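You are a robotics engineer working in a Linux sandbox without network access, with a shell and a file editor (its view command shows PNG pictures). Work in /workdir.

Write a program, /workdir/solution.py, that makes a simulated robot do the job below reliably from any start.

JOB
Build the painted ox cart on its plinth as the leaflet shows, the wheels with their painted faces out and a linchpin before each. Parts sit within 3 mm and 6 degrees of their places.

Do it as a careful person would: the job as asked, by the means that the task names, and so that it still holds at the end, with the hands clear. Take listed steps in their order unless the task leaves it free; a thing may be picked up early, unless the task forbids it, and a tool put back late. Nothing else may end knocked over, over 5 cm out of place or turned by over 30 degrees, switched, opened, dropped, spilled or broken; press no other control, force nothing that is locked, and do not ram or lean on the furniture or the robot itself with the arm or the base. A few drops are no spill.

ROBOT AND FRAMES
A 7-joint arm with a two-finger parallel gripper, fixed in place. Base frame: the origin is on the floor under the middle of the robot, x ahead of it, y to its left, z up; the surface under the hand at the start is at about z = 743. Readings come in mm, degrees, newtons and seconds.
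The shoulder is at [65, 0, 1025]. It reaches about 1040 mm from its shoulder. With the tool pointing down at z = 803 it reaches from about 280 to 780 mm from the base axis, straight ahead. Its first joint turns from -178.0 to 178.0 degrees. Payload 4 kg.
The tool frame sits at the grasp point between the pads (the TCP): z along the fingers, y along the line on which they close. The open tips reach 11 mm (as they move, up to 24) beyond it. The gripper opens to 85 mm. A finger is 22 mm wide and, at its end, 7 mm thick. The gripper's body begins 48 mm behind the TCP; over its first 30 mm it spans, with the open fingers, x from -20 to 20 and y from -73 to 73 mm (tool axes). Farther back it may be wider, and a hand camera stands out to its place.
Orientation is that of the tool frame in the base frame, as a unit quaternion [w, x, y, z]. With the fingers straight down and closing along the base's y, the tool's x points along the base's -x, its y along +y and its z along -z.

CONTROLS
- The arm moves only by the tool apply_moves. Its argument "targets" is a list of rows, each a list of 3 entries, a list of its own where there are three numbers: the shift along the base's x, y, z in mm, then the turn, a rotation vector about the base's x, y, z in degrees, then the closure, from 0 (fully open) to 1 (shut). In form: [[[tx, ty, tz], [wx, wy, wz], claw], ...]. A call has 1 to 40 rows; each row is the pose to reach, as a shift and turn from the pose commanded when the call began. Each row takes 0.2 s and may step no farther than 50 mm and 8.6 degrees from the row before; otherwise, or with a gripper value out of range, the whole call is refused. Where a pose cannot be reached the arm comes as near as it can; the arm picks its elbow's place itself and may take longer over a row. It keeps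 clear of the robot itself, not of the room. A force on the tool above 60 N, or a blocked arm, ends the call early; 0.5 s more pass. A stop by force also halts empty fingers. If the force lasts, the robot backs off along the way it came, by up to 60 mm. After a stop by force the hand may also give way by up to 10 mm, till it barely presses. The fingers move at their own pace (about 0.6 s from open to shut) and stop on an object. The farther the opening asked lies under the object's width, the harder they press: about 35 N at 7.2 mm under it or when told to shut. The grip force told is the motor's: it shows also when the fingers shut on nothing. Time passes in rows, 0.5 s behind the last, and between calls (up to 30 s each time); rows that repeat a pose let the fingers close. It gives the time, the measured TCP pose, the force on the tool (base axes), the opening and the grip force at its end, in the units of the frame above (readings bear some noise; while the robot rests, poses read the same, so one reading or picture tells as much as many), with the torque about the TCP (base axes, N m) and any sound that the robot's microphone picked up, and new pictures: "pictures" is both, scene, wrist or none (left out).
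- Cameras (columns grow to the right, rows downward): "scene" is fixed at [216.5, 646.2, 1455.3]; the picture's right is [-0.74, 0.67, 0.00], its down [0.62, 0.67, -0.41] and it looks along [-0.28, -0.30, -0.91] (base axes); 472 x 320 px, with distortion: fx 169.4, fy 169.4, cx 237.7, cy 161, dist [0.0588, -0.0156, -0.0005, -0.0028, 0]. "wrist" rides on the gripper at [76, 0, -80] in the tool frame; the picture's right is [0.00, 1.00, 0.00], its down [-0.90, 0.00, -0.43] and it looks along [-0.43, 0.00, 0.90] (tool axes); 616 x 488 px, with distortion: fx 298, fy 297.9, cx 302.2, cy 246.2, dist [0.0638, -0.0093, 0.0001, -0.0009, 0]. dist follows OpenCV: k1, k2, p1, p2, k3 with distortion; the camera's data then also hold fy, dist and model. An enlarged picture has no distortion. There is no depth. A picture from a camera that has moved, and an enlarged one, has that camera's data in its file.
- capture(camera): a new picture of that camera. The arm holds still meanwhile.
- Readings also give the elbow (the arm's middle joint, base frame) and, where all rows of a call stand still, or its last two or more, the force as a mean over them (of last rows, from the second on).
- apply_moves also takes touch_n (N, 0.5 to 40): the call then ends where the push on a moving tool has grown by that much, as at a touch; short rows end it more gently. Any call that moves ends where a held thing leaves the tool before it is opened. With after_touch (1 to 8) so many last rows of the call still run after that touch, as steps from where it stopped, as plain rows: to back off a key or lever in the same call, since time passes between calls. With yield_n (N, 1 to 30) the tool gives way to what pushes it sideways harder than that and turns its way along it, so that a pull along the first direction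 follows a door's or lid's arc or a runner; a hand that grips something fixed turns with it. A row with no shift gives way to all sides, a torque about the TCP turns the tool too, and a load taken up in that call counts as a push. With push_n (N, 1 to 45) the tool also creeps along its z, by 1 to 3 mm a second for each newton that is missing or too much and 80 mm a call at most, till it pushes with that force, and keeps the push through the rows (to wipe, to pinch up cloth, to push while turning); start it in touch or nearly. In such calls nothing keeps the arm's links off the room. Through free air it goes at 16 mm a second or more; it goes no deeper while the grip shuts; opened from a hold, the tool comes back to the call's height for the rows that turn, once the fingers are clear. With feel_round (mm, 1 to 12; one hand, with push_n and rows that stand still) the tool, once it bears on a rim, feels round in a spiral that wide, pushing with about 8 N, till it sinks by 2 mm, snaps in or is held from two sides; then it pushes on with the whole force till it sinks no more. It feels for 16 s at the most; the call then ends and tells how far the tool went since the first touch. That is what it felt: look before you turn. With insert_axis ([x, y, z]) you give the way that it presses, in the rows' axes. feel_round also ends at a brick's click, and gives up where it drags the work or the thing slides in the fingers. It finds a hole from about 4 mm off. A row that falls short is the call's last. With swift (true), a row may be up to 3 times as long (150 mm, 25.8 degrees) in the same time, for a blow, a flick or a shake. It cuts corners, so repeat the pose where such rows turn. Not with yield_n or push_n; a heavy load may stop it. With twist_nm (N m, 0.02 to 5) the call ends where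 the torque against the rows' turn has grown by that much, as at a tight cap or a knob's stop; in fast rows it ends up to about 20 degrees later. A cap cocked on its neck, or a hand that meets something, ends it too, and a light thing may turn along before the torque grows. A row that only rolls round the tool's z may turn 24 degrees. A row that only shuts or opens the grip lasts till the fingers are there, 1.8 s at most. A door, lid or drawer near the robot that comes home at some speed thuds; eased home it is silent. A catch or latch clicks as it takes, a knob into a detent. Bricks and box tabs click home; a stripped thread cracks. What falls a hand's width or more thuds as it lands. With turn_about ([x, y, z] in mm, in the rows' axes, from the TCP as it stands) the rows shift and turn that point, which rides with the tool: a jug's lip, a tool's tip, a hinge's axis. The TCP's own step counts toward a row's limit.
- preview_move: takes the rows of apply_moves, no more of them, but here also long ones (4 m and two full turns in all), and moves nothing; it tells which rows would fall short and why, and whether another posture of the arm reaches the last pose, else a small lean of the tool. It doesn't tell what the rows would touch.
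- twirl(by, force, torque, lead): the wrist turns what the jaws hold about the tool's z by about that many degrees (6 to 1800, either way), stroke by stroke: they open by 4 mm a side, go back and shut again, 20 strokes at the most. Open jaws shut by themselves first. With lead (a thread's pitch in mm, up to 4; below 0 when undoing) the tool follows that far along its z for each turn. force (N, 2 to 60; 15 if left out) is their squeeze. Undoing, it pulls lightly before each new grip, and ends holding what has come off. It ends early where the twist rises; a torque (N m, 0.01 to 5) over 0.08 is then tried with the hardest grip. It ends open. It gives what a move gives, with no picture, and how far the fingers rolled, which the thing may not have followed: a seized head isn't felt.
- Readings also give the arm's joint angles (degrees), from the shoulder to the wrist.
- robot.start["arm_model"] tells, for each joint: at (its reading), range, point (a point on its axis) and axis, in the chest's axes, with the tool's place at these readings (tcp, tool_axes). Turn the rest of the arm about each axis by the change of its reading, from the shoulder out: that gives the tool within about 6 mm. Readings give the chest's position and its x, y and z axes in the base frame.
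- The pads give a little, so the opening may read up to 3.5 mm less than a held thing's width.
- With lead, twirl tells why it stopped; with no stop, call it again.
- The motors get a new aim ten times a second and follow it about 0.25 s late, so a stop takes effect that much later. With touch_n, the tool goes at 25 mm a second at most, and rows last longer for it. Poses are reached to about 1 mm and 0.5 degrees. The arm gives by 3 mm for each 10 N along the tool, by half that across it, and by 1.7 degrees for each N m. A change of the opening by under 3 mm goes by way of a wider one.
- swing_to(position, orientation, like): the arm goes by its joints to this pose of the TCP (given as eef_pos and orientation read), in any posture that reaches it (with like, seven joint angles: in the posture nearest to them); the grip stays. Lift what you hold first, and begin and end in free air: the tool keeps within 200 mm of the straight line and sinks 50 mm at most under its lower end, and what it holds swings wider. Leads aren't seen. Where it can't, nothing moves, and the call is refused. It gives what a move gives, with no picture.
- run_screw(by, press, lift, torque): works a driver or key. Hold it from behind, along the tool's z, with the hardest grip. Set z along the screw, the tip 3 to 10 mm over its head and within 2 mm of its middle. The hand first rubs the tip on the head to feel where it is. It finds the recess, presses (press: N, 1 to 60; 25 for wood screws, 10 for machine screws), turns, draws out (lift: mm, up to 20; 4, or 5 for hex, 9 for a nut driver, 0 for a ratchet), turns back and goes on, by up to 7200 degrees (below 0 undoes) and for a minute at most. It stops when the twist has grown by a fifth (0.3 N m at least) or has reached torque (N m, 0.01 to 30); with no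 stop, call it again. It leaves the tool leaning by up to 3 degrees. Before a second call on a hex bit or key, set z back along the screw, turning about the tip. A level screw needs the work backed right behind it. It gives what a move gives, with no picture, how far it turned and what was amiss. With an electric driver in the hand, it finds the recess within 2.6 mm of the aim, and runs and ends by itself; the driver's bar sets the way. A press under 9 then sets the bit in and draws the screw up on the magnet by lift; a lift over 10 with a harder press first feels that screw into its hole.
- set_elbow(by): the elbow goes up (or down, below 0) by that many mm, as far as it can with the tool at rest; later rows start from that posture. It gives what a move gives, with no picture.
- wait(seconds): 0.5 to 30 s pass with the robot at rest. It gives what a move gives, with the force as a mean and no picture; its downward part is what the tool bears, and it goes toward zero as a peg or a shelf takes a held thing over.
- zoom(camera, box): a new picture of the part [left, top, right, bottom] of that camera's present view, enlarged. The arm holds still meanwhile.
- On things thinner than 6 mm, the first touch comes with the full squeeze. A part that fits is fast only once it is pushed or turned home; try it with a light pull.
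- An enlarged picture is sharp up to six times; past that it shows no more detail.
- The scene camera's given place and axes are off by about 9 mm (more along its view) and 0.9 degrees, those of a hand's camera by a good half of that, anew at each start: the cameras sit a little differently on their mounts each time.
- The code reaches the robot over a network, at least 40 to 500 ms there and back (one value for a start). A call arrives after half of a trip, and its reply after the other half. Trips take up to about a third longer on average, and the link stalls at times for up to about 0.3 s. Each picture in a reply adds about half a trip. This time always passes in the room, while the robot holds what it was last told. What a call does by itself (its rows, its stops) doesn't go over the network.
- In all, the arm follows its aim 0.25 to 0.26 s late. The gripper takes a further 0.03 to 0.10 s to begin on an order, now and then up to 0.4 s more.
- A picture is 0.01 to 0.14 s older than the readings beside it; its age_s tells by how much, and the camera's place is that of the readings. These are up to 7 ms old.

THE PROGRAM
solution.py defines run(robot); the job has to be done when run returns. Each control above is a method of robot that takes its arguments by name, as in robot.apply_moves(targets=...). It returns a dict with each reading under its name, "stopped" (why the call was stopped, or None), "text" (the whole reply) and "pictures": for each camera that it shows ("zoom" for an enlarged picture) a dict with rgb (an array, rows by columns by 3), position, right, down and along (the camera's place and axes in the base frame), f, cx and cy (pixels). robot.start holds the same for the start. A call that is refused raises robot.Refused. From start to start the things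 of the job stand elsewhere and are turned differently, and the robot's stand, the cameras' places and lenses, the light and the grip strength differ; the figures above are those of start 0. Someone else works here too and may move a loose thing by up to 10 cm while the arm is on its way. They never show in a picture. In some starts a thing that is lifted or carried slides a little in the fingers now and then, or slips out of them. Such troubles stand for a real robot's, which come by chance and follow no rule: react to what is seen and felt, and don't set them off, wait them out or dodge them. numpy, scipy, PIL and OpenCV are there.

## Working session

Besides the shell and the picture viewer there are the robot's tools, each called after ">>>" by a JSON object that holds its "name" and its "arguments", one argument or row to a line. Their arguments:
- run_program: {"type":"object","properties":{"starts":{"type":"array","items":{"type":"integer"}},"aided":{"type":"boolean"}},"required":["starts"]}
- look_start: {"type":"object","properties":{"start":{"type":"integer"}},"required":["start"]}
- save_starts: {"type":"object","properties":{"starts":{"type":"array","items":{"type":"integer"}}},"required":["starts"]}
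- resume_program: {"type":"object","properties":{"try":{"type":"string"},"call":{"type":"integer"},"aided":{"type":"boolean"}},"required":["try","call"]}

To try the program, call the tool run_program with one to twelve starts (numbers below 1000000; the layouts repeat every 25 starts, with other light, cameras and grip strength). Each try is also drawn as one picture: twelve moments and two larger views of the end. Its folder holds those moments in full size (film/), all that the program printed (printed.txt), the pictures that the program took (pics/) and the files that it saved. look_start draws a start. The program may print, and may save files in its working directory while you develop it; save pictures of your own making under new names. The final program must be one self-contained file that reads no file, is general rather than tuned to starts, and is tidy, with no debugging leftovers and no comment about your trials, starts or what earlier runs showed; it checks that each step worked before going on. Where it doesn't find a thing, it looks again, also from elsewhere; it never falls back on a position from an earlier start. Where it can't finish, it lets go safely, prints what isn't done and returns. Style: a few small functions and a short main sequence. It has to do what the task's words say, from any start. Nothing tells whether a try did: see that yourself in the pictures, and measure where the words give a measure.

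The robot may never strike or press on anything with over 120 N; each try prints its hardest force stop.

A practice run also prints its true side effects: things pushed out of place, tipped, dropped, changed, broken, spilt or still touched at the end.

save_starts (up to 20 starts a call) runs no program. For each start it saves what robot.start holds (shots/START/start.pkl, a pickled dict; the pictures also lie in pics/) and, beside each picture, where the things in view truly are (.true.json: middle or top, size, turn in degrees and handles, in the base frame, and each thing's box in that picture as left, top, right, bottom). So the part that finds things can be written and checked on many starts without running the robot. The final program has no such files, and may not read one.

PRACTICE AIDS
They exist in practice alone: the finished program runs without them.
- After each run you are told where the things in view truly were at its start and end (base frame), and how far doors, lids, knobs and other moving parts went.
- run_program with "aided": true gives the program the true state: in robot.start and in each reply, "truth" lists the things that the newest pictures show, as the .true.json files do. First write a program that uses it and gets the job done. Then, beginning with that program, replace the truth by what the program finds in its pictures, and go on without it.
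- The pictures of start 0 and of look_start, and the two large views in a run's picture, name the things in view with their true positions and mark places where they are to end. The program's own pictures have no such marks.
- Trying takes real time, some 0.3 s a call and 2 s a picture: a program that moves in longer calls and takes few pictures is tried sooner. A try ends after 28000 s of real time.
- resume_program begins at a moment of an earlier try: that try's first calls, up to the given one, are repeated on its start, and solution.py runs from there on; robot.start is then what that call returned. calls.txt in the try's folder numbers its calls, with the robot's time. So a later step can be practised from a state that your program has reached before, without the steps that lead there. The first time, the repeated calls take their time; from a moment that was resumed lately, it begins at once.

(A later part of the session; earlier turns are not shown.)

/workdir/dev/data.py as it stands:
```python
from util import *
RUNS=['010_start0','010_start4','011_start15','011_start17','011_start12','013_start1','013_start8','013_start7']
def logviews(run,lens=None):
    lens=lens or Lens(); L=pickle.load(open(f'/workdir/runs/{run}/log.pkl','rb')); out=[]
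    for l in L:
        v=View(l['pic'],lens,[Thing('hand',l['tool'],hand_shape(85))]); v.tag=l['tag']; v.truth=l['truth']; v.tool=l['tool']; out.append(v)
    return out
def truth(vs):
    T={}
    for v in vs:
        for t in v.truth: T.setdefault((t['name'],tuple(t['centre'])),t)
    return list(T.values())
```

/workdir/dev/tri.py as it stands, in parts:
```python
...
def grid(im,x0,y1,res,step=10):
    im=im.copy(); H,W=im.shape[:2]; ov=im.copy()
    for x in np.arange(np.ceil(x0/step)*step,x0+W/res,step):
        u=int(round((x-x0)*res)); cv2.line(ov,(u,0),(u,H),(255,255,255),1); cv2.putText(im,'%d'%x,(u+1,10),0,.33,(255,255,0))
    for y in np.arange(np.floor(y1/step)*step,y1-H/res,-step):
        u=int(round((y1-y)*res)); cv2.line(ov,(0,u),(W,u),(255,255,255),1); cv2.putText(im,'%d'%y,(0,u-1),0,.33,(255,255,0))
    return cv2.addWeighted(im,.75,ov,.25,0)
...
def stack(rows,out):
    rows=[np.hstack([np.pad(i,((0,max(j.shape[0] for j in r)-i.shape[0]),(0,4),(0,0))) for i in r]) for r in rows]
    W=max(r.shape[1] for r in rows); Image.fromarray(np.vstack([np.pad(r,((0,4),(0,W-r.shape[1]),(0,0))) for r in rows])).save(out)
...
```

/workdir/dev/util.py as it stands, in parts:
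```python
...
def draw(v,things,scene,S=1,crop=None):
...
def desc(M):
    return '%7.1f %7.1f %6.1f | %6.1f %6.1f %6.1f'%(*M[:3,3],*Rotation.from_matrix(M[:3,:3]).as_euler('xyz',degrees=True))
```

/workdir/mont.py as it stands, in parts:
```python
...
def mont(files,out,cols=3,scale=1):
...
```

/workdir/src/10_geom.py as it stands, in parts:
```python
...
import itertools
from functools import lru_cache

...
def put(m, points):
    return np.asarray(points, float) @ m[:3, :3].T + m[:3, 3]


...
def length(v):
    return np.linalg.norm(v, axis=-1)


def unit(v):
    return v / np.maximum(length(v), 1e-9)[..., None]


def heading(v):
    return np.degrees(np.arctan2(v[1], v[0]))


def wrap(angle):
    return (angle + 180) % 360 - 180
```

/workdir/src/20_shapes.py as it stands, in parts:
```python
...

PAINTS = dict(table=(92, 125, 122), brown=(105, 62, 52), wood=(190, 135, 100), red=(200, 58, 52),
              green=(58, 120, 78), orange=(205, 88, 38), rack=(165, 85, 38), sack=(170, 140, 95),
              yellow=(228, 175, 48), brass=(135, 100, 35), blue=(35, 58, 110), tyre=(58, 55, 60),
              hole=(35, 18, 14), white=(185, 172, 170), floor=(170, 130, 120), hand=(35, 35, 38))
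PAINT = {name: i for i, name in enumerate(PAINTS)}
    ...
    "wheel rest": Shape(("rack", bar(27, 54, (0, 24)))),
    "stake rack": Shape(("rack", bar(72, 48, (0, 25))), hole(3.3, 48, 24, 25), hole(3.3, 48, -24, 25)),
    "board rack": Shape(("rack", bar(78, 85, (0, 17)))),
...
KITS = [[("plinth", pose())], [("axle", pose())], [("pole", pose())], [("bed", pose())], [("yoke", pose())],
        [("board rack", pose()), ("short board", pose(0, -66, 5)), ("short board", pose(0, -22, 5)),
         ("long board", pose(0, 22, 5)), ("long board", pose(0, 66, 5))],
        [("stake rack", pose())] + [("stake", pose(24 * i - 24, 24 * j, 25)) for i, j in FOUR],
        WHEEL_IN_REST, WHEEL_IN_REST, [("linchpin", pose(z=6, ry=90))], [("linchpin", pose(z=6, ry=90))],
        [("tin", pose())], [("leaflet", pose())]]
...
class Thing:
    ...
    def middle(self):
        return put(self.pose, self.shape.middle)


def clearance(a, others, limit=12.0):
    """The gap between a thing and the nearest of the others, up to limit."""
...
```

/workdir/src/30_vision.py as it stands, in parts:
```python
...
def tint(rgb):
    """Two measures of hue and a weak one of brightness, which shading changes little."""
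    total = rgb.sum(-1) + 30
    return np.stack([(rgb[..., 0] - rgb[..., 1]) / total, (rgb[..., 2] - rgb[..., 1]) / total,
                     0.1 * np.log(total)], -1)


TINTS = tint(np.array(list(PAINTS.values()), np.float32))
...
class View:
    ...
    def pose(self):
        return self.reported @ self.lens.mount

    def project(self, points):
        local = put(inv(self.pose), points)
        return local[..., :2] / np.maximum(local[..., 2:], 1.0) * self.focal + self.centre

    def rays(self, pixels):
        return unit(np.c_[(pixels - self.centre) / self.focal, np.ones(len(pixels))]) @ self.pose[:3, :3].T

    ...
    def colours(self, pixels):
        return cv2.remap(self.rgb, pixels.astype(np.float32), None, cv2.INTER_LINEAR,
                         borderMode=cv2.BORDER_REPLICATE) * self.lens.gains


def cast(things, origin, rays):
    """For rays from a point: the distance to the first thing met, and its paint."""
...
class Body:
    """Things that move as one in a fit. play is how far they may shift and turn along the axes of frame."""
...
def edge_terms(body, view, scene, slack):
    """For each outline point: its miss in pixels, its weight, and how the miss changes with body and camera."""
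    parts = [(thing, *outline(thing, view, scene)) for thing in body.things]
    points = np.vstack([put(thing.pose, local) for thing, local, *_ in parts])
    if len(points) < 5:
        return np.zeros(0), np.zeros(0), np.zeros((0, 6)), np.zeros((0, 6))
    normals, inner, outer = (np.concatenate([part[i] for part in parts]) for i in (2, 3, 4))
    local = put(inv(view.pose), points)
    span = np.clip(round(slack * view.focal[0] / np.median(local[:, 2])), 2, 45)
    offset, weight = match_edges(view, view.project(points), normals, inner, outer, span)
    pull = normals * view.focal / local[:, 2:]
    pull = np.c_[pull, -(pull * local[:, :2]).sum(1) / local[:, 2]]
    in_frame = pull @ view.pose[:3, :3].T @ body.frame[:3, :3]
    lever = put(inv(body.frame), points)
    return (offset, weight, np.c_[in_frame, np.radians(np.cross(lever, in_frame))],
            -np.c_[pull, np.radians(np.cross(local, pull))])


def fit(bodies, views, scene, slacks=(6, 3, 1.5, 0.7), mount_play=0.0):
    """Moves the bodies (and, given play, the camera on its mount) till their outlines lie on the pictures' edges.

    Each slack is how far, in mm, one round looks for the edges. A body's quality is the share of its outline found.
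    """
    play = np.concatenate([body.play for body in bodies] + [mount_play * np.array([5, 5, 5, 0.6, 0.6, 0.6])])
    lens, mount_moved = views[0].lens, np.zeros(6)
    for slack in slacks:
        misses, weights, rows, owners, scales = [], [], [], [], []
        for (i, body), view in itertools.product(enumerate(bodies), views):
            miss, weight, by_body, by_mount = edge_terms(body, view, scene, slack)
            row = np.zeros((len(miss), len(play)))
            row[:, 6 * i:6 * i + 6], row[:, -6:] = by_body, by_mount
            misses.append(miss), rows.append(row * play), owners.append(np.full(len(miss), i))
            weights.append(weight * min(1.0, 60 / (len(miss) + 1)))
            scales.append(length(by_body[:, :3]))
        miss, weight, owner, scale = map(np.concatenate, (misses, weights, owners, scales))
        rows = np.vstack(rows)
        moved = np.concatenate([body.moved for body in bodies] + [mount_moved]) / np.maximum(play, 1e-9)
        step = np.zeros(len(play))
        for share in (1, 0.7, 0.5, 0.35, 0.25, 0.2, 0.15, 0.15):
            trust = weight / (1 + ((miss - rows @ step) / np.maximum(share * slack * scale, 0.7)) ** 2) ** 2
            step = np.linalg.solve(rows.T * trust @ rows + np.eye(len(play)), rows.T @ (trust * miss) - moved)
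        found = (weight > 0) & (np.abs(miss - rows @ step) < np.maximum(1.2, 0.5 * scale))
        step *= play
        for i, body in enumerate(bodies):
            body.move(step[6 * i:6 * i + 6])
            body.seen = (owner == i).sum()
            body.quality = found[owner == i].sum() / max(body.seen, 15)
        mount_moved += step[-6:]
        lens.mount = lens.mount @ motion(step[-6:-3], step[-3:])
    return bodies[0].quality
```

```bash
cd /workdir; python - <<'EOF'
s=open('src/20_shapes.py').read()
a=s.index('PAINTS = '); b=s.index('PAINT = ')
s=s[:a]+'''PAINTS = dict(table=(92, 125, 122), brown=(95, 58, 46), wood=(185, 133, 100), red=(188, 60, 52),
              green=(58, 112, 73), orange=(182, 85, 40), rack=(165, 85, 38), sack=(170, 135, 90),
              yellow=(220, 170, 50), brass=(135, 100, 35), blue=(39, 53, 90), tyre=(61, 55, 56),
              hole=(35, 18, 14), white=(185, 172, 170), hand=(35, 35, 38))
'''+s[b:]
open('src/20_shapes.py','w').write(s)

s=open('src/30_vision.py').read()
s=s.replace('''    """For each outline point: its miss in pixels, its weight, and how the miss changes with body and camera."""''','''    """For each outline point: its paint, its miss in pixels, its weight, and how body and camera change the miss."""''')
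s=s.replace("return np.zeros(0), np.zeros(0), np.zeros((0, 6)), np.zeros((0, 6))","return np.zeros(0, int), np.zeros(0), np.zeros(0), np.zeros((0, 6)), np.zeros((0, 6))")
s=s.replace("return (offset, weight, np.c_","return (inner, offset, weight, np.c_")
s=s.replace("misses, weights, rows, owners, scales = [], [], [], [], []","paints, misses, weights, rows, owners, scales = [], [], [], [], [], []")
s=s.replace("miss, weight, by_body, by_mount = edge_terms","paint, miss, weight, by_body, by_mount = edge_terms")
s=s.replace("misses.append(miss), rows","paints.append(paint), misses.append(miss), rows")
s=s.replace("miss, weight, owner, scale = map(np.concatenate, (misses, weights, owners, scales))","paint, miss, weight, owner, scale = map(np.concatenate, (paints, misses, weights, owners, scales))")
s=s.replace('''            body.seen = (owner == i).sum()
            body.quality = found[owner == i].sum() / max(body.seen, 15)
''','''            body.seen = (owner == i).sum()
            counts, hits = (np.bincount(paint[owner == i], w, len(PAINTS)) for w in (None, found[owner == i]))
            body.quality = (hits / np.sqrt(counts + 4)).sum() / max((counts / np.sqrt(counts + 4)).sum(), 3)
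''')
open('src/30_vision.py','w').write(s)
EOF
cat > src/35_search.py <<'EOF'
def top_view(things):
    """Spots (x, y, height, paint, weight) of things on a table at z = 0 as seen from above, and of the table around."""
    corners = np.vstack([put(thing.pose, thing.shape.corners) for thing in things])
    low, high = corners.min(0) - 14, corners.max(0) + 14
    step = max(1.0, length(high[:2] - low[:2]) / 200)
    x, y = np.meshgrid(np.arange(low[0], high[0], step), np.arange(low[1], high[1], step))
    eye = np.r_[(low + high)[:2] / 2, 1e5]
    depth, paint = cast(things, eye, unit(np.c_[x.ravel(), y.ravel(), np.zeros(x.size)] - eye))
    height = np.nan_to_num(eye[2] - depth, neginf=0)
    gap = cv2.distanceTransform(np.isinf(depth).reshape(x.shape).astype(np.uint8), cv2.DIST_L2, 3).ravel() * step
    usable = np.isfinite(depth) & (height < 130) | (gap > 5) & (gap < 13)
    spots = []
    for one in np.unique(paint):
        found = np.flatnonzero(usable & (paint == one))
        chosen = np.random.default_rng(0).permutation(found)[:int(np.clip(np.sqrt(len(found)) * step, 4, 50))]
        spots += [(x.flat[i], y.flat[i], 8 * round(height[i] / 8), one, len(chosen) ** -0.5) for i in chosen]
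    return np.array(spots)


class Overview:
    """Maps of a square of the table that tell how well the pictures show a paint at a height above each cell."""

    def __init__(self, views, centre, half, table):
        self.views, self.table, self.cell = views, table, max(2.0, half / 150)
        self.steps = np.arange(-half, half, self.cell)
        self.grid = np.stack(np.meshgrid(centre[0] + self.steps, centre[1] + self.steps, indexing="ij"), -1)
        self.level, self.likeness = lru_cache(None)(self.level), lru_cache(None)(self.likeness)

    def level(self, height):
        points = np.dstack([self.grid, np.full(self.grid.shape[:2], self.table + height)])
        pixels = [view.project(points).astype(np.float32) for view in self.views]
        return (np.array([tint(view.colours(at)) for view, at in zip(self.views, pixels)], np.float16),
                np.array([cv2.remap(view.free, at / 4, None, cv2.INTER_LINEAR) for view, at in zip(self.views, pixels)]))

    def likeness(self, height, paint):
        tints, free = self.level(height)
        like = free * np.exp(-((tints - TINTS[paint]) ** 2).sum(-1) / 0.012)
        like = like.max(0) if paint == PAINT["table"] else like.sum(0) / np.maximum(free.sum(0), 1)
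        return np.pad(cv2.GaussianBlur(like + 0.3 * (1 - free.max(0)), (0, 0), 0.6), int(300 / self.cell))

    def matches(self, things):
        """Places of the things' common origin where the colours agree, the best first, each with its score."""
        spots, size, yaws = top_view(things), len(self.steps), np.arange(0, 360, 6)
        scores = np.zeros((len(yaws), size, size), np.float32)
        for score, yaw in zip(scores, yaws):
            cells = np.round(put(pose(rz=yaw), spots[:, :3])[:, :2] / self.cell).astype(int) + int(300 / self.cell)
            for (i, j), (height, paint, weight) in zip(cells, spots[:, 2:]):
                cv2.scaleAdd(self.likeness(height, int(paint))[i:i + size, j:j + size], weight, score, score)
        for _ in range(40):
            k, i, j = np.unravel_index(scores.argmax(), scores.shape)
            yield scores[k, i, j] / spots[:, 4].sum(), pose(*self.grid[i, j], self.table, rz=yaws[k])
            near = int(20 / self.cell)
            scores[np.abs(wrap(yaws - yaws[k])) < 50, max(i - near, 0):i + near, max(j - near, 0):j + near] = 0


def search(kit, overview, others, tries=4):
    """The best place on the table for a kit of (name, pose) among other things: its quality, and the things there."""
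    best, top = (0.0, None), 0.0
    for score, place in overview.matches([Thing(*item) for item in kit]):
        things = [Thing(name, place @ at) for name, at in kit]
        if tries == 0 or score < 0.7 * top:
            break
        if clearance(things[0], others) > -4:
            top, tries = max(top, score), tries - 1
            quality = fit([Body(things, [10, 10, 0, 0, 0, 8])], overview.views, others + things, (9, 4, 2))
            best = max(best, (np.sqrt(quality * score), things), key=lambda entry: entry[0])
    return best


EOF
python - <<'EOF'
s=open('/workdir/src/30_vision.py').read()
s=s.replace('''    def project(self, points):''','''    @cached_property
    def free(self):
        """A mask, at a quarter of the size, of where no rider blocks the sight."""
        pixels = np.mgrid[0:self.size[0]:4, 0:self.size[1]:4].T
        depth, _ = cast(self.riders, self.pose[:3, 3], self.rays(pixels.reshape(-1, 2)))
        return cv2.erode(np.isinf(depth).reshape(pixels.shape[:2]).astype(np.float32), np.ones((7, 7)))

    def project(self, points):''')
open('/workdir/src/30_vision.py','w').write(s)
s=open('/workdir/src/10_geom.py').read()
s=s.replace("from functools import lru_cache","from functools import cached_property, lru_cache")
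open('/workdir/src/10_geom.py','w').write(s)
EOF
cat > dev/t7.py <<'EOF'
from data import *
def gains(vs):
    c=np.vstack([v.rgb[::4,::4].reshape(-1,3) for v in vs]); m=length(tint(c)-TINTS[0])<.08
    return (np.array(PAINTS['table'])/np.median(c[m],0)).astype(np.float32)
NM={'cart plinth':'plinth','cart axle':'axle','cart pole':'pole','cart bed':'bed','cart wheel':'wheel','linchpin':'linchpin','grooved stake':'stake','long cart board':'long board','short cart board':'short board'}
def err(t,T):
    c=[x for x in T if NM.get(x['name'])==t.name]
    if not c: return ''
    x=min(c,key=lambda x:length(np.array(x['centre'])[:2]-t.middle[:2])); yaw=heading(t.pose[:2,0]) if t.name!='linchpin' else heading(t.pose[:2,2])+90
    return '%s/%d'%((t.middle-x['centre']).round(1),wrap(yaw-x['yaw']))
ims=[]
for r in sys.argv[1:] or RUNS:
    al=logviews(r); vs=[v for v in al if v.tag=='survey']; T=truth(vs); lens=vs[0].lens; lens.gains=gains(vs); t0=time.time()
    ov=Overview(vs,(420,150),700,743.3); q,th=search(KITS[0],ov,[]); fit([Body(th,[5,5,1,0,0,3])],vs,th,(8,4,2),1)
    ov=Overview(vs,(420,150),700,743.3); G=[th[:]]; Q=[q]
    for kit in KITS[1:]:
        q,x=search(kit,ov,th); Q.append(q)
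        if x: th+=x; G.append(x)
    t1=time.time(); B=[Body(g,[3,3,1.5,0,0,2]) for g in G]; fit(B[:-2],[v for v in al if v.tag!='mast'],th,(8,4,2,1),1)
    print(r,'%.1f %.1f'%(t1-t0,time.time()-t1),desc(lens.mount),np.array(Q))
    print('  ',' '.join('%s q%.2f z%.1f %s;'%(b.things[-1].name,b.quality,b.moved[2],err(b.things[-1],T)) for b in B[:-2]))
    ims+=[draw(v,th,th) for v in vs[:4]] 
    pickle.dump(([[(t.name,t.pose) for t in g] for g in G],lens.mount,lens.gains),open(f'../tmp/{r}.pkl','wb'))
mont(ims[:8],'../tmp/a.png',3)
EOF
cd dev; python t7.py
```

```text
010_start0 5.7 1.2     1.4     1.6  -13.1 |   -0.2    0.2   -0.3 [0.51 0.43 0.47 0.56 0.7  0.53 0.   0.56 0.47 0.55 0.46 0.49 0.7 ]
   plinth q0.84 z0.5 [-1.1  0.   2.2]/0; axle q0.93 z-0.0 [-0.9 -0.3  0.3]/0; pole q0.72 z-0.0 [-0.9 -0.5  0.3]/179; bed q0.90 z0.1 [-0.3 -0.4  0.4]/179; yoke q0.98 z0.4 ; long board q0.71 z-0.0 [-1.  -0.5  0.8]/0; wheel q0.64 z0.4 [-0.7 -0.2  0.7]/179; wheel q0.66 z0.1 [-0.7 -1.   0.4]/0; linchpin q0.38 z0.3 [ 0.2 -0.5  0.6]/165; linchpin q0.17 z0.1 [4.7 2.6 0.4]/168;
010_start4 5.7 1.4     1.6     1.6    1.4 |    0.1   -0.1    0.2 [0.74 0.76 0.75 0.78 0.8  0.65 0.61 0.66 0.6  0.79 0.79 0.27 0.52]
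   plinth q0.78 z0.4 [-0.2  0.2  2.5]/0; axle q0.89 z0.2 [-0.   0.1  0.5]/-179; pole q0.95 z0.6 [-0.8  0.1  0.9]/0; bed q0.92 z0.5 [ 0.  -0.3  0.8]/0; yoke q0.84 z1.2 ; long board q0.73 z1.0 [-0.1  0.5  1.8]/0; stake q0.92 z0.7 [ 0.  -0.4  0.5]/0; wheel q0.75 z0.8 [ 0.7 -1.   1.1]/0; wheel q0.61 z-1.4 [-0.7  0.5 -1.1]/-179; linchpin q0.86 z0.8 [-0.7 -0.6  1.1]/0; linchpin q0.88 z0.6 [-0.6 -0.6  0.9]/0;
011_start15 7.0 1.9    -7.5     2.6   -7.8 |   -0.2    0.2    0.2 [0.5  0.74 0.47 0.72 0.72 0.72 0.   0.6  0.58 0.76 0.78 0.61 0.6 ]
   plinth q0.84 z0.8 [ 0.5 -0.9  2.5]/0; axle q0.95 z-0.1 [-0.4 -1.   0.2]/179; pole q0.61 z0.5 [30.3 -2.   0.8]/0; bed q0.89 z0.6 [-0.3 -1.   0.9]/179; yoke q0.85 z0.8 ; long board q0.75 z0.6 [-0.1 -1.1  1.4]/0; wheel q0.57 z0.3 [-0.4 -1.   0.6]/0; wheel q0.59 z0.9 [-0.1  2.2  1.2]/-179; linchpin q0.90 z0.8 [-0.  -2.1  1.1]/0; linchpin q0.79 z0.5 [-0.1 -3.   0.8]/0;
011_start17 6.2 1.7     4.6    -4.1   -1.0 |    0.1    0.1   -0.2 [0.68 0.74 0.74 0.75 0.81 0.66 0.61 0.6  0.59 0.75 0.77 0.73 0.16]
   plinth q0.83 z0.9 [0.6 0.3 2.9]/0; axle q0.84 z0.7 [0.3 0.4 1.1]/0; pole q0.94 z0.5 [ 0.8 -0.5  0.8]/0; bed q0.86 z0.5 [0.2 0.2 0.8]/0; yoke q0.95 z1.2 ; long board q0.70 z1.0 [0.6 1.1 1.8]/0; stake q0.88 z1.4 [0.5 0.6 1.2]/0; wheel q0.65 z0.9 [ 0.2 -0.3  1.2]/0; wheel q0.67 z0.6 [ 0.7 -0.3  0.9]/-179; linchpin q0.86 z0.7 [0.5 0.4 1. ]/0; linchpin q0.87 z0.7 [0.5 0.4 1. ]/0;
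011_start12 5.8 2.7     5.7    -3.4    5.2 |    0.2    0.1   -0.4 [0.46 0.77 0.71 0.76 0.79 0.68 0.11 0.64 0.64 0.73 0.71 0.53 0.6 ]
   plinth q0.86 z0.8 [ 0.6 -0.6  3. ]/0; axle q0.94 z0.9 [ 1.8 -0.1  1.2]/179; pole q0.81 z1.1 [13.9 11.7  1.4]/0; bed q0.91 z1.7 [ 1.2 -0.1  2. ]/179; yoke q0.97 z1.1 ; long board q0.77 z0.8 [ 1.1 -0.4  1.6]/0; stake q0.04 z-0.1 [ 887.6 -222.1   -0.3]/-168; wheel q0.72 z0.6 [ 1.3 -0.3  0.9]/0; wheel q0.52 z2.1 [-1.3  2.4  2.4]/-179; linchpin q0.84 z0.6 [ 0.7 -0.1  0.9]/0; linchpin q0.83 z0.6 [ 0.7 -0.1  0.9]/0;
013_start1 6.1 1.5     0.5    -0.1    2.9 |   -0.1   -0.3   -0.5 [0.59 0.76 0.78 0.77 0.81 0.7  0.   0.58 0.55 0.73 0.73 0.57 0.72]
   plinth q0.83 z0.1 [-0.7  0.6  2.3]/0; axle q0.93 z-0.3 [-0.7  0.3  0. ]/0; pole q0.97 z-0.0 [-0.6  0.   0.3]/0; bed q0.86 z-0.7 [-0.1 -0.2 -0.4]/-179; yoke q0.93 z-0.5 ; long board q0.77 z1.1 [-0.   0.6  1.9]/0; wheel q0.45 z-0.0 [-3.5  1.3  0.3]/179; wheel q0.69 z0.3 [-0.4 -0.4  0.6]/0; linchpin q0.91 z-0.0 [ 0.3 -0.   0.3]/0; linchpin q0.92 z-0.0 [ 0.3 -0.   0.3]/0;
013_start8 6.0 2.2     1.3     0.6   -2.9 |    0.2    0.4    0.0 [0.73 0.77 0.72 0.78 0.8  0.68 0.6  0.63 0.57 0.76 0.74 0.   0.77]
   plinth q0.87 z0.4 [-0.5  0.8  2.3]/0; axle q0.96 z0.2 [-0.5  0.8  0.6]/-179; pole q0.96 z0.4 [-0.7  0.1  0.7]/0; bed q0.86 z0.5 [0.1 1.3 0.8]/-179; yoke q1.00 z0.4 ; long board q0.71 z0.4 [-0.4  0.7  1.2]/0; stake q0.91 z0.2 [-0.9  1.   0. ]/0; wheel q0.70 z0.3 [0.3 0.8 0.6]/179; wheel q0.72 z0.6 [1.1 0.  0.9]/0; linchpin q0.93 z0.5 [-0.8  0.8  0.8]/0;
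013_start7 6.3 2.1    -3.1     3.9   -5.3 |    0.3    0.0    0.6 [0.51 0.76 0.6  0.76 0.76 0.76 0.14 0.61 0.27 0.71 0.71 0.63 0.55]
   plinth q0.43 z0.4 [0.1 1.5 2.3]/0; axle q0.94 z-0.1 [0.  1.3 0.2]/0; pole q0.70 z-0.2 [16.4 18.1  0.1]/0; bed q0.94 z0.1 [0.3 1.2 0.4]/-179; yoke q0.89 z0.5 ; long board q0.79 z0.1 [-0.   1.4  0.9]/0; stake q0.04 z0.0 [ 156.1 -172.5   -0.2]/104; wheel q0.59 z-0.1 [-1.6  3.2  0.2]/-179; wheel q0.12 z-1.5 [-144.9  109.1   -1.2]/1; linchpin q0.79 z0.0 [0.1 0.8 0.3]/-3; linchpin q0.86 z0.2 [-0.4  1.3  0.5]/0;
```

```bash
cd /workdir; python - <<'EOF'
s=open('src/35_search.py').read()
s=s.replace('''def top_view(things):''','''def spread_out(points, count):
    """The indices of so many of the points, as far apart as can be."""
    chosen, gap = [], length(points - points.mean(0))
    for _ in range(count):
        chosen.append(gap.argmax())
        gap = np.minimum(gap if len(chosen) > 1 else np.inf, length(points - points[chosen[-1]]))
    return chosen


def top_view(things):''')
s=s.replace('''    usable = np.isfinite(depth) & (height < 130) | (gap > 5) & (gap < 13)
''','''    inset = cv2.distanceTransform(np.isfinite(depth).reshape(x.shape).astype(np.uint8), cv2.DIST_L2, 3).ravel() * step
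    usable = (inset > min(4, inset.max() / 4)) & (height < 130) | (gap > 5) & (gap < 9)
''')
s=s.replace('''    for one in np.unique(paint):
        found = np.flatnonzero(usable & (paint == one))
        chosen = np.random.default_rng(0).permutation(found)[:int(np.clip(np.sqrt(len(found)) * step, 4, 50))]
''','''    for one in np.unique(paint[usable]):
        found = np.flatnonzero(usable & (paint == one))
        chosen = found[spread_out(np.c_[x.flat[found], y.flat[found]], int(min(np.sqrt(len(found)) * step, 50)) + 1)]
''')
s=s.replace('''    def matches(self, things):
        """Places of the things' common origin where the colours agree, the best first, each with its score."""''','''    def matches(self, things, others):
        """Free places for the things' common origin where the colours agree, the best first, each with its score."""''')
s=s.replace('''        for _ in range(40):''','''        for other in others:
            cells = (put(other.pose, other.shape.corners)[:, :2] - self.grid[0, 0]) / self.cell
            scores *= cv2.fillConvexPoly(np.ones((size, size), np.float32), cv2.convexHull(np.int32(cells[:, ::-1])), 0)
        for _ in range(40):''')
s=s.replace("overview.matches([Thing(*item) for item in kit]):","overview.matches([Thing(*item) for item in kit], others):")
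s=s.replace("others + things, (9, 4, 2))","others + things, (12, 6, 3, 2))")
open('src/35_search.py','w').write(s)
s=open('dev/t7.py').read()
a=s.index("    ov=Overview"); b=s.index("    print(r,")
s=s[:a]+'''    al=[v for v in al if v.tag!='mast']
    for use in (vs,al):
        ov=Overview(use,(420,150),700,743.3); th=[];G=[];Q=[]
        for kit in KITS:
            q,x=search(kit,ov,th); Q.append(q)
            if x: th+=x; G.append(x)
        t1=time.time(); B=[Body(g,[5,5,1.5,0,0,2]) for g in G]; fit([b for b,q in zip(B[:-2],Q) if q>.4],al,th,(14,8,4,2,1) if use is vs else (3,1.5,1),1)
'''+s[b:]
open('dev/t7.py','w').write(s)
EOF
cd dev; python t7.py
```

```text
010_start0 15.6 0.7     1.4     1.7  -13.3 |   -0.3    0.2   -0.3 [0.76 0.75 0.68 0.75 0.76 0.65 0.   0.58 0.54 0.76 0.74 0.62 0.14]
   plinth q0.83 z0.4 [-1.1 -0.1  2.4]/0; axle q0.92 z0.2 [-1.  -0.4  0.5]/-179; pole q0.87 z0.2 [-1.1 -0.7  0.5]/0; bed q0.90 z0.4 [-0.5 -0.5  0.7]/179; yoke q0.98 z0.8 ; long board q0.70 z0.3 [-1.  -0.8  1.1]/0; wheel q0.00 z0.0 [-0.5 -1.1  0.3]/0; wheel q0.64 z0.5 [-0.9 -0.3  0.8]/179; linchpin q0.89 z0.2 [-0.3 -0.6  0.5]/0; linchpin q0.83 z-0.0 [-1.1 -0.9  0.3]/0;
010_start4 16.0 0.8     1.6     1.6    1.5 |    0.1   -0.1    0.2 [0.71 0.74 0.75 0.75 0.73 0.65 0.   0.62 0.56 0.79 0.73 0.39 0.23]
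   plinth q0.77 z0.4 [-0.2  0.1  2.4]/0; axle q0.87 z0.2 [-0.1  0.1  0.5]/0; pole q0.95 z0.6 [-0.8  0.1  0.9]/0; bed q0.92 z0.4 [-0.  -0.4  0.7]/0; yoke q0.83 z1.1 ; long board q0.73 z1.0 [0.  0.4 1.8]/0; wheel q0.00 z0.0 [ 0.6 -1.1  0.3]/0; wheel q0.63 z-0.1 [-0.   0.9  0.2]/-177; linchpin q0.86 z0.7 [-0.6 -0.7  1. ]/0; linchpin q0.86 z0.6 [-0.6 -0.6  0.9]/0;
011_start15 15.8 0.9    -7.5     2.6   -7.9 |   -0.2    0.2    0.2 [0.75 0.74 0.67 0.71 0.73 0.72 0.   0.54 0.52 0.75 0.42 0.61 0.14]
   plinth q0.85 z0.6 [ 0.5 -0.9  2.6]/0; axle q0.96 z-0.2 [ 0.1 -0.4  0.1]/0; pole q0.88 z0.4 [ 0.1 -1.2  0.7]/0; bed q0.90 z0.7 [-0.1 -0.9  1. ]/179; yoke q0.84 z0.9 ; long board q0.75 z0.7 [-0.2 -0.9  1.5]/0; wheel q0.00 z0.0 [-0.1  1.6  0.3]/-179; wheel q0.58 z0.3 [-0.5 -1.1  0.6]/0; linchpin q0.80 z0.1 [ 0.7 -1.   0.4]/2; linchpin q0.28 z0.5 [ 5.4 12.4  0.8]/119;
011_start17 18.2 1.3     4.6    -4.1   -0.9 |    0.1    0.1   -0.2 [0.74 0.73 0.74 0.72 0.78 0.65 0.55 0.6  0.55 0.79 0.78 0.7  0.13]
   plinth q0.83 z0.8 [0.6 0.3 2.8]/0; axle q0.84 z0.7 [0.4 0.3 1. ]/0; pole q0.94 z0.4 [ 0.7 -0.5  0.7]/0; bed q0.86 z0.4 [0.3 0.1 0.7]/0; yoke q0.95 z1.2 ; long board q0.68 z1.0 [0.7 1.  1.8]/0; stake q0.88 z1.4 [0.6 0.6 1.2]/0; wheel q0.66 z0.6 [ 0.6 -0.4  0.9]/-179; wheel q0.65 z0.9 [ 0.3 -0.3  1.2]/0; linchpin q0.86 z0.7 [0.5 0.4 1. ]/0; linchpin q1.00 z0.3 [-0.7  0.4  0.6]/0;
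011_start12 17.9 0.8     5.7    -3.3    5.1 |    0.2    0.1   -0.3 [0.76 0.76 0.74 0.75 0.76 0.65 0.21 0.51 0.32 0.76 0.7  0.59 0.71]
   plinth q0.86 z1.1 [ 0.6 -0.6  3.1]/0; axle q0.96 z0.9 [ 1.8 -0.3  1.3]/179; pole q1.00 z1.1 [ 1.7 -0.1  1.4]/0; bed q0.91 z1.7 [ 1.3 -0.2  2. ]/0; yoke q0.98 z1.3 ; long board q0.71 z0.9 [ 1.3 -0.4  1.7]/0; stake q0.00 z0.0 [ 162.8 -117.1   -0.2]/89; wheel q0.52 z1.7 [-0.7  2.7  2. ]/-179; wheel q0.00 z0.0 [-170.7   27.2    0.3]/179; linchpin q0.83 z0.6 [ 0.7 -0.   0.9]/0; linchpin q0.81 z0.7 [ 0.8 -0.1  1. ]/0;
013_start1 17.0 1.0     0.5    -0.1    2.9 |   -0.1   -0.3   -0.6 [0.72 0.75 0.75 0.73 0.77 0.71 0.08 0.5  0.55 0.77 0.27 0.55 0.18]
   plinth q0.81 z0.2 [-0.7  0.6  2.2]/0; axle q0.93 z-0.3 [-0.7  0.3  0. ]/0; pole q0.97 z-0.0 [-0.5  0.1  0.3]/0; bed q0.87 z-0.7 [-0.1 -0.2 -0.4]/0; yoke q0.93 z-0.6 ; long board q0.78 z1.0 [-0.1  0.6  1.8]/0; stake q0.00 z0.0 [551.2 219.2  -0.2]/101; wheel q0.45 z0.0 [-3.5  1.4  0.3]/179; wheel q0.69 z0.1 [-0.4 -0.4  0.4]/0; linchpin q0.93 z0.3 [ 0.5 -0.   0.6]/0; linchpin q0.00 z0.0 [413.8 146.9   0.3]/-69;
013_start8 16.4 0.7     1.3     0.6   -3.0 |    0.2    0.4    0.0 [0.75 0.78 0.64 0.75 0.77 0.67 0.15 0.55 0.   0.81 0.76 0.   0.36]
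   plinth q0.87 z0.3 [-0.5  0.8  2.3]/0; axle q0.96 z0.2 [-0.5  0.7  0.6]/0; pole q0.80 z0.4 [-0.7  0.1  0.7]/-179; bed q0.88 z0.5 [0.1 1.2 0.8]/0; yoke q1.00 z0.1 ; long board q0.71 z0.4 [-0.3  0.7  1.2]/0; stake q0.00 z0.0 [ 460.  -451.7   -0.2]/125; wheel q0.70 z0.5 [1.1 0.1 0.8]/0; linchpin q0.00 z0.0 [-0.7  1.1  0.3]/0;
013_start7 17.4 0.9    -3.1     3.9   -5.4 |    0.3    0.0    0.5 [0.57 0.76 0.74 0.77 0.77 0.73 0.12 0.55 0.36 0.78 0.73 0.61 0.53]
   plinth q0.43 z0.3 [0.2 1.5 2.3]/0; axle q0.96 z-0.2 [0.1 1.3 0.1]/179; pole q0.96 z-0.3 [0.4 1.5 0. ]/0; bed q0.94 z0.1 [0.3 1.2 0.4]/0; yoke q0.87 z0.5 ; long board q0.79 z0.1 [-0.   1.5  0.9]/0; stake q0.00 z0.0 [ 158.8 -169.6   -0.2]/98; wheel q0.57 z0.0 [-1.7  3.2  0.3]/-179; wheel q0.00 z0.0 [-102.3   89.5    0.3]/-178; linchpin q0.91 z0.0 [-0.6  1.9  0.3]/0; linchpin q0.75 z0.1 [0.1 0.8 0.4]/1;
```

```bash
cd /workdir/dev; cat > t8.py <<'EOF'
from data import *
names=list(PAINTS); ims=[]
for r in ['010_start0','013_start1','011_start12']:
    al=[v for v in logviews(r) if v.tag!='mast']; G,m,g=pickle.load(open(f'../tmp/{r}.pkl','rb')); al[0].lens.mount=m; al[0].lens.gains=g
    T=[t for t in truth(al) if 'stake' in t['name']][:4]; c=np.mean([t['centre'] for t in T],0); 
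    ov=Overview(al,(420,150),700,743.3); sp=top_view([Thing(*i) for i in KITS[6]])
    for fl in (0,180):
        P=pose(c[0],c[1],0,rz=T[0]['yaw']+fl)@pose(24); cells=np.round((put(P,sp[:,:3])[:,:2]-ov.grid[0,0])/ov.cell).astype(int)+int(300/ov.cell)
        L=np.array([ov.likeness(h,int(p))[i,j] for (i,j),(h,p,w) in zip(cells,sp[:,2:])])
        print(r,fl,(L*sp[:,4]).sum()/sp[:,4].sum(),[(names[int(p)],(sp[:,3]==p).sum(),L[sp[:,3]==p].mean().round(2)) for p in np.unique(sp[:,3])])
    oth=[Thing(*i) for g in G[:6] for i in g]
    for (s,p),k in zip(ov.matches([Thing(*i) for i in KITS[6]],oth),range(5)): print('  ',round(s,2),desc(p),clearance(Thing('stake rack',p),oth))
    ims+=[np.dstack([ov.likeness(24,PAINT['rack']),ov.likeness(0,0)*.5,ov.likeness(80,PAINT['blue'])])[64:-64,64:-64][::-1,::-1].clip(0,1).__mul__(255).astype(np.uint8).repeat(2,0).repeat(2,1)]
mont(ims,'../tmp/a.png',3)
EOF
python t8.py
```

```text
010_start0 0 0.3357148774136019 [('table', np.int64(47), np.float32(0.37)), ('rack', np.int64(51), np.float32(0.64)), ('yellow', np.int64(16), np.float32(0.13)), ('blue', np.int64(27), np.float32(0.17)), ('hole', np.int64(9), np.float32(0.11))]
010_start0 180 0.259204839275878 [('table', np.int64(47), np.float32(0.41)), ('rack', np.int64(51), np.float32(0.36)), ('yellow', np.int64(16), np.float32(0.12)), ('blue', np.int64(27), np.float32(0.17)), ('hole', np.int64(9), np.float32(0.0))]
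   0.41   583.3   766.0  743.3 |    0.0    0.0  156.0 12.0
   0.41   588.0   789.3  743.3 |    0.0    0.0  180.0 12.0
   0.41   569.3   789.3  743.3 |    0.0    0.0    0.0 12.0
   0.4   588.0   794.0  743.3 |    0.0    0.0    0.0 12.0
   0.4   546.0   784.7  743.3 |    0.0    0.0   -6.0 12.0
013_start1 0 0.31740445792644706 [('table', np.int64(47), np.float32(0.33)), ('rack', np.int64(51), np.float32(0.59)), ('yellow', np.int64(16), np.float32(0.16)), ('blue', np.int64(27), np.float32(0.14)), ('hole', np.int64(9), np.float32(0.14))]
013_start1 180 0.24151006995381463 [('table', np.int64(47), np.float32(0.35)), ('rack', np.int64(51), np.float32(0.36)), ('yellow', np.int64(16), np.float32(0.15)), ('blue', np.int64(27), np.float32(0.14)), ('hole', np.int64(9), np.float32(0.0))]
   0.38   667.3   733.3  743.3 |    0.0    0.0   48.0 12.0
   0.38   714.0   738.0  743.3 |    0.0    0.0   90.0 12.0
   0.38   667.3   775.3  743.3 |    0.0    0.0    6.0 12.0
   0.38   690.7   738.0  743.3 |    0.0    0.0   66.0 12.0
   0.37   662.7   705.3  743.3 |    0.0    0.0   42.0 12.0
011_start12 0 0.34601789167686164 [('table', np.int64(47), np.float32(0.42)), ('rack', np.int64(51), np.float32(0.6)), ('yellow', np.int64(16), np.float32(0.14)), ('blue', np.int64(27), np.float32(0.18)), ('hole', np.int64(9), np.float32(0.11))]
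011_start12 180 0.26390792135627095 [('table', np.int64(47), np.float32(0.45)), ('rack', np.int64(51), np.float32(0.33)), ('yellow', np.int64(16), np.float32(0.14)), ('blue', np.int64(27), np.float32(0.17)), ('hole', np.int64(9), np.float32(0.0))]
   0.37   555.3   752.0  743.3 |    0.0    0.0   72.0 12.0
   0.37   242.7   462.7  743.3 |    0.0    0.0   54.0 12.0
   0.37   900.7   318.0  743.3 |    0.0    0.0   24.0 12.0
   0.37   574.0   761.3  743.3 |    0.0    0.0   90.0 12.0
   0.37  1031.3   220.0  743.3 |    0.0    0.0 -102.0 12.0
```

View /workdir/tmp/a.png

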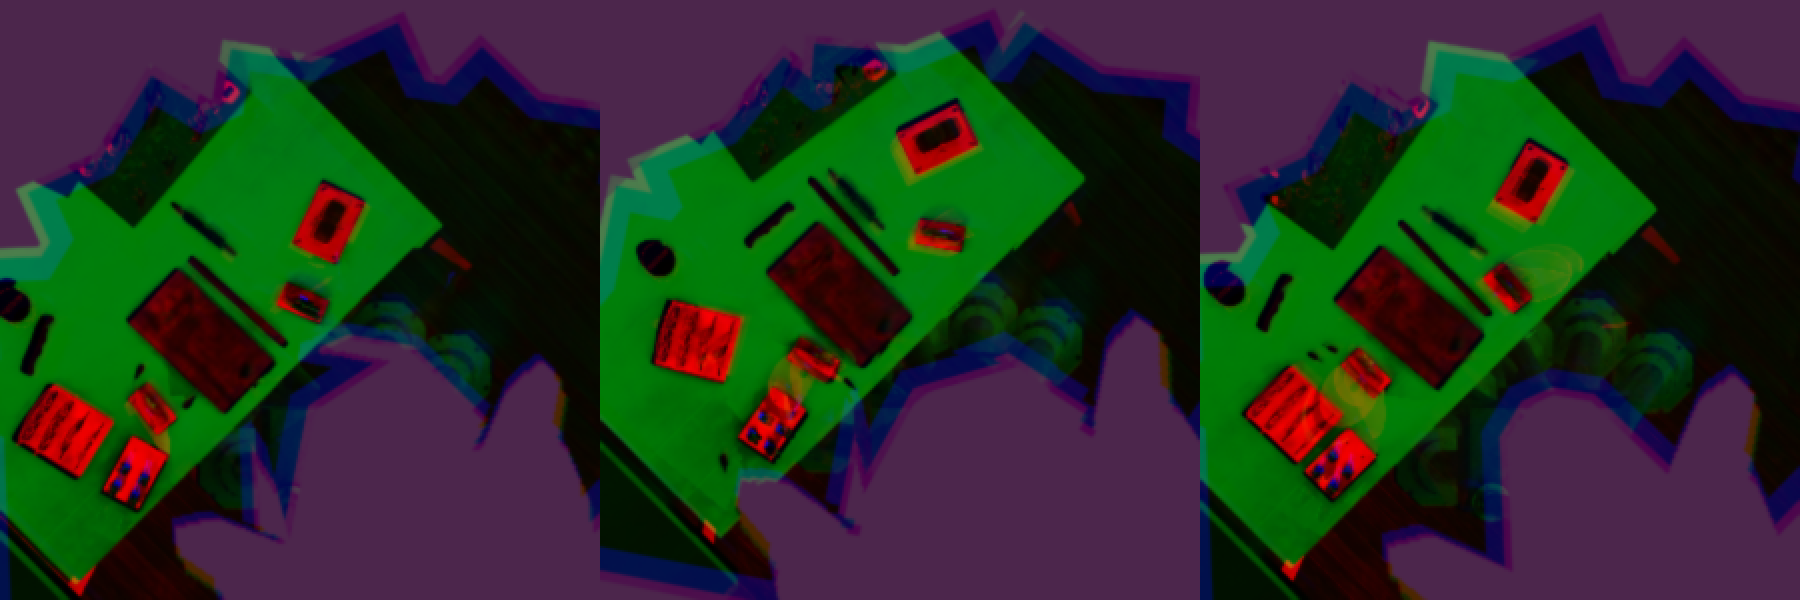

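```bash
cd /workdir; cat > src/35_search.py <<'EOF'
def spread_out(points, count):
    """The indices of so many of the points, as far apart as can be."""
    chosen, gap = [], length(points - points.mean(0))
    for _ in range(count):
        chosen.append(gap.argmax())
        gap = np.minimum(gap if len(chosen) > 1 else np.inf, length(points - points[chosen[-1]]))
    return chosen


def top_view(things):
    """For each paint, spots (x, y, height) that show from above of things on a table at z = 0, or around them."""
    corners = np.vstack([put(thing.pose, thing.shape.corners) for thing in things])
    low, high = corners.min(0) - 16, corners.max(0) + 16
    step = max(1.0, length(high[:2] - low[:2]) / 200)
    x, y = np.meshgrid(np.arange(low[0], high[0], step), np.arange(low[1], high[1], step))
    eye = np.r_[(low + high)[:2] / 2, 1e5]
    depth, paint = cast(things, eye, unit(np.c_[x.ravel(), y.ravel(), np.zeros(x.size)] - eye))
    spots = np.c_[x.ravel(), y.ravel(), 8 * np.round(np.nan_to_num(eye[2] - depth, neginf=0) / 8)]
    gap, inset = (step * cv2.distanceTransform(np.uint8(mask).reshape(x.shape), cv2.DIST_L2, 3).ravel()
                  for mask in (np.isinf(depth), np.isfinite(depth)))
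    usable = (inset > min(4, inset.max() / 4)) & (spots[:, 2] < 130) | (gap > 8) & (gap < 13)
    by_paint = {one: spots[usable & (paint == one)] for one in np.unique(paint[usable])}
    return {one: own[spread_out(own[:, :2], int(min(np.sqrt(len(own)) * step, 50)) + 1)]
            for one, own in by_paint.items()}


class Overview:
    """Maps of a square of the table that tell how well the pictures show a paint at a height above each cell."""

    def __init__(self, views, centre, half, table):
        self.views, self.table, self.cell = views, table, max(2.0, half / 150)
        steps = np.arange(-half, half, self.cell)
        self.grid = np.stack(np.meshgrid(centre[0] + steps, centre[1] + steps, indexing="ij"), -1)
        self.size, self.border = len(steps), int(320 / self.cell)
        self.level, self.likeness = lru_cache(None)(self.level), lru_cache(None)(self.likeness)

    def level(self, height):
        points = np.dstack([self.grid, np.full((self.size, self.size), self.table + height)])
        pixels = [(view, np.float32(view.project(points))) for view in self.views]
        return (np.array([tint(view.colours(at)) for view, at in pixels], np.float16),
                np.array([cv2.remap(view.free, at / 4, None, cv2.INTER_LINEAR) for view, at in pixels]))

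    def likeness(self, height, paint):
        tints, free = self.level(height)
        like = free * np.exp(-((tints - TINTS[paint]) ** 2).sum(-1) / 0.012)
        like = like.max(0) if paint == PAINT["table"] else like.sum(0) / np.maximum(free.sum(0), 1)
        return np.pad(cv2.GaussianBlur(like + 0.1 * (1 - free.max(0)), (0, 0), 0.6), self.border)

    def scores(self, spots, yaw):
        """The mean, taken geometrically over the paints, of the likeness at the spots when moved to each cell."""
        total = 0
        for paint, own in spots.items():
            summed = np.zeros((self.size, self.size), np.float32)
            for (i, j, _), height in zip(np.int32(put(pose(rz=yaw), own) / self.cell + self.border + 0.5), own[:, 2]):
                summed += self.likeness(height, paint)[i:i + self.size, j:j + self.size]
            total = total + np.log(summed / len(own) + 0.03) * np.float32(np.sqrt(len(own)))
        return np.exp(total / sum(len(own) ** 0.5 for own in spots.values()))

    def matches(self, things, others):
        """Free places for the things' common origin where the colours agree, the best first, each with its score."""
        spots, yaws, near = top_view(things), np.arange(0, 360, 6), int(20 / self.cell)
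        scores = np.array([self.scores(spots, yaw) for yaw in yaws])
        for other in others:
            cells = np.int32((put(other.pose, other.shape.corners)[:, :2] - self.grid[0, 0]) / self.cell)
            scores *= cv2.fillConvexPoly(np.ones_like(scores[0]), cv2.convexHull(cells[:, ::-1].copy()), 0)
        for _ in range(40):
            k, i, j = np.unravel_index(scores.argmax(), scores.shape)
            yield scores[k, i, j], pose(*self.grid[i, j], self.table, rz=yaws[k])
            scores[np.abs(wrap(yaws - yaws[k])) < 50, max(i - near, 0):i + near, max(j - near, 0):j + near] = 0


def search(kit, overview, others, tries=4):
    """The best place on the table for a kit of (name, pose) among other things: its quality, and the things there."""
    best, top = (0.0, None), 0.0
    for score, place in overview.matches([Thing(*item) for item in kit], others):
        things = [Thing(name, place @ at) for name, at in kit]
        if tries == 0 or score < 0.6 * top:
            break
        if clearance(things[0], others) > -4:
            top, tries = max(top, score), tries - 1
            quality = fit([Body(things, [10, 10, 0, 0, 0, 8])], overview.views, others + things, (12, 6, 3, 2))
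            best = max(best, (np.sqrt(quality * score), things), key=lambda entry: entry[0])
    return best


EOF
python - <<'EOF'
s=open('dev/t7.py').read()
s=s.replace("q,x=search(kit,ov,th); Q.append(q)\n            if x: th+=x; G.append(x)","q,x=search(kit,ov,th)\n            if x: th+=x; G.append(x); Q.append(q)")
s=s.replace("q>.4","q>.3")
open('dev/t7.py','w').write(s)
EOF
cd dev; python t7.py
```

```text
010_start0 19.4 1.0     1.4     1.6  -13.2 |   -0.3    0.2   -0.3 [0.82 0.7  0.6  0.71 0.66 0.7  0.55 0.58 0.57 0.78 0.76 0.64 0.15]
   plinth q0.83 z0.4 [-1.2 -0.1  2.4]/0; axle q0.92 z0.1 [-1.  -0.4  0.4]/0; pole q0.69 z0.2 [14.4 16.4  0.5]/179; bed q0.90 z0.4 [-0.6 -0.5  0.7]/0; yoke q0.99 z0.5 ; long board q0.70 z0.2 [-1.  -0.8  1. ]/0; stake q0.92 z0.4 [-0.6 -0.8  0.2]/0; wheel q0.64 z0.6 [-0.9 -0.2  0.9]/179; wheel q0.66 z0.2 [-0.6 -1.1  0.5]/0; linchpin q0.89 z0.2 [-0.3 -0.7  0.5]/0; linchpin q0.82 z-0.0 [-1.1 -0.9  0.3]/0;
010_start4 19.3 1.0     1.6     1.6    1.5 |    0.1   -0.1    0.2 [0.77 0.69 0.71 0.72 0.63 0.7  0.56 0.61 0.57 0.8  0.73 0.38 0.19]
   plinth q0.76 z0.4 [-0.1  0.2  2.4]/0; axle q0.89 z0.1 [0.  0.1 0.4]/179; pole q0.95 z0.5 [-0.8  0.1  0.8]/0; bed q0.92 z0.3 [ 0.  -0.4  0.6]/0; yoke q0.84 z1.2 ; long board q0.73 z0.9 [0.  0.4 1.7]/0; stake q0.92 z0.7 [ 0.1 -0.3  0.5]/0; wheel q0.76 z0.7 [ 0.7 -1.   1. ]/0; wheel q0.64 z-0.1 [0.  1.  0.2]/-177; linchpin q0.85 z0.6 [-0.6 -0.7  0.9]/0; linchpin q0.82 z0.1 [ 0.5 -0.3  0.4]/0;
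011_start15 20.5 1.2    -7.5     2.7   -7.9 |   -0.2    0.2    0.2 [0.81 0.7  0.68 0.68 0.65 0.77 0.56 0.54 0.52 0.76 0.71 0.66 0.24]
   plinth q0.85 z0.6 [ 0.5 -0.9  2.6]/0; axle q0.97 z-0.4 [ 0.1 -0.6 -0. ]/179; pole q0.88 z0.5 [ 0.1 -1.2  0.8]/0; bed q0.91 z0.7 [-0.1 -0.9  1. ]/0; yoke q0.84 z1.0 ; long board q0.74 z0.7 [-0.2 -0.9  1.5]/0; stake q0.88 z0.7 [ 0.4 -0.3  0.5]/0; wheel q0.59 z1.1 [0.2 2.3 1.4]/-179; wheel q0.58 z0.4 [-0.5 -1.   0.7]/0; linchpin q0.83 z0.4 [ 0.7 -1.2  0.7]/1; linchpin q0.87 z0.2 [-0.2 -0.3  0.5]/0;
011_start17 20.2 1.2     4.6    -4.1   -0.9 |    0.1    0.1   -0.2 [0.8  0.69 0.74 0.67 0.69 0.69 0.54 0.59 0.54 0.8  0.8  0.73 0.18]
   plinth q0.83 z0.8 [0.6 0.3 2.8]/0; axle q0.84 z0.6 [0.4 0.3 1. ]/0; pole q0.94 z0.4 [ 0.7 -0.5  0.7]/0; bed q0.86 z0.4 [0.3 0.1 0.7]/0; yoke q0.96 z1.2 ; long board q0.69 z1.0 [0.7 1.  1.8]/0; stake q0.88 z1.3 [0.6 0.6 1.1]/0; wheel q0.67 z0.5 [ 0.6 -0.4  0.8]/-179; wheel q0.64 z0.9 [ 0.3 -0.3  1.2]/0; linchpin q0.86 z0.7 [0.6 0.4 1. ]/0; linchpin q1.00 z0.4 [-0.5  0.3  0.7]/0;
011_start12 20.4 1.2     5.8    -3.4    5.3 |    0.2    0.1   -0.4 [0.82 0.71 0.71 0.71 0.66 0.7  0.54 0.58 0.51 0.77 0.7  0.62 0.54]
   plinth q0.86 z1.0 [ 0.7 -0.6  3. ]/0; axle q0.93 z0.8 [ 1.8 -0.2  1.1]/0; pole q1.00 z1.1 [1.8 0.  1.4]/0; bed q0.91 z1.6 [ 1.2 -0.1  1.9]/0; yoke q0.98 z1.1 ; long board q0.75 z0.7 [ 1.2 -0.4  1.5]/0; stake q0.85 z0.5 [ 0.7 -0.1  0.3]/0; wheel q0.72 z0.6 [ 1.4 -0.3  0.9]/0; wheel q0.60 z1.3 [-0.6  0.1  1.6]/177; linchpin q0.82 z0.5 [ 0.7 -0.1  0.8]/0; linchpin q0.67 z0.4 [ 1.4 -0.5  0.7]/0;
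013_start1 22.3 1.4     0.6    -0.1    3.0 |   -0.1   -0.3   -0.6 [0.79 0.71 0.71 0.69 0.69 0.76 0.5  0.55 0.52 0.58 0.37 0.58 0.26]
   plinth q0.81 z0.2 [-0.7  0.6  2.2]/0; axle q0.93 z-0.3 [-0.7  0.3  0. ]/0; pole q0.97 z-0.0 [-0.6  0.1  0.3]/0; bed q0.87 z-0.7 [-0.2 -0.2 -0.4]/0; yoke q0.93 z-0.6 ; long board q0.77 z1.0 [-0.1  0.6  1.8]/0; stake q0.85 z0.2 [-0.   0.4  0. ]/0; wheel q0.69 z0.3 [-0.4 -0.4  0.6]/0; wheel q0.45 z0.0 [-3.5  1.4  0.3]/179; linchpin q0.49 z-0.0 [337.  235.1   0.3]/-81; linchpin q0.16 z0.1 [389.5 172.4   0.4]/46;
013_start8 21.9 1.2     1.3     0.6   -2.9 |    0.2    0.4    0.0 [0.82 0.73 0.64 0.71 0.68 0.73 0.54 0.64 0.58 0.81 0.78 0.62 0.29]
   plinth q0.86 z0.3 [-0.5  0.8  2.3]/0; axle q0.96 z0.2 [-0.5  0.8  0.5]/0; pole q0.80 z0.4 [-0.8  0.1  0.7]/-179; bed q0.87 z0.5 [0.1 1.2 0.8]/0; yoke q1.00 z0.1 ; long board q0.71 z0.4 [-0.4  0.7  1.2]/0; stake q0.91 z0.2 [-0.8  1.   0. ]/0; wheel q0.70 z0.3 [0.3 0.7 0.6]/179; wheel q0.71 z0.7 [1.1 0.  1. ]/0; linchpin q0.92 z-0.2 [-0.8  1.3  0.1]/0; linchpin q0.84 z0.1 [-0.2  0.8  0.4]/0;
013_start7 20.9 1.2    -3.1     3.9   -5.3 |    0.3    0.0    0.5 [0.47 0.71 0.73 0.72 0.67 0.77 0.52 0.58 0.57 0.81 0.76 0.63]
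   plinth q0.29 z0.6 [-19.9  19.3   2.6]/1; axle q0.95 z-0.2 [0.1 1.4 0.1]/179; pole q0.96 z-0.3 [0.4 1.5 0. ]/0; bed q0.94 z0.0 [0.3 1.3 0.3]/-179; yoke q0.87 z0.5 ; long board q0.78 z0.1 [-0.   1.5  0.9]/0; stake q0.85 z0.2 [-0.7  1.8  0. ]/0; wheel q0.66 z0.4 [0.5 1.2 0.7]/0; wheel q0.59 z-0.0 [-1.7  3.2  0.3]/-179; linchpin q0.92 z0.1 [-0.6  1.8  0.4]/0;
```

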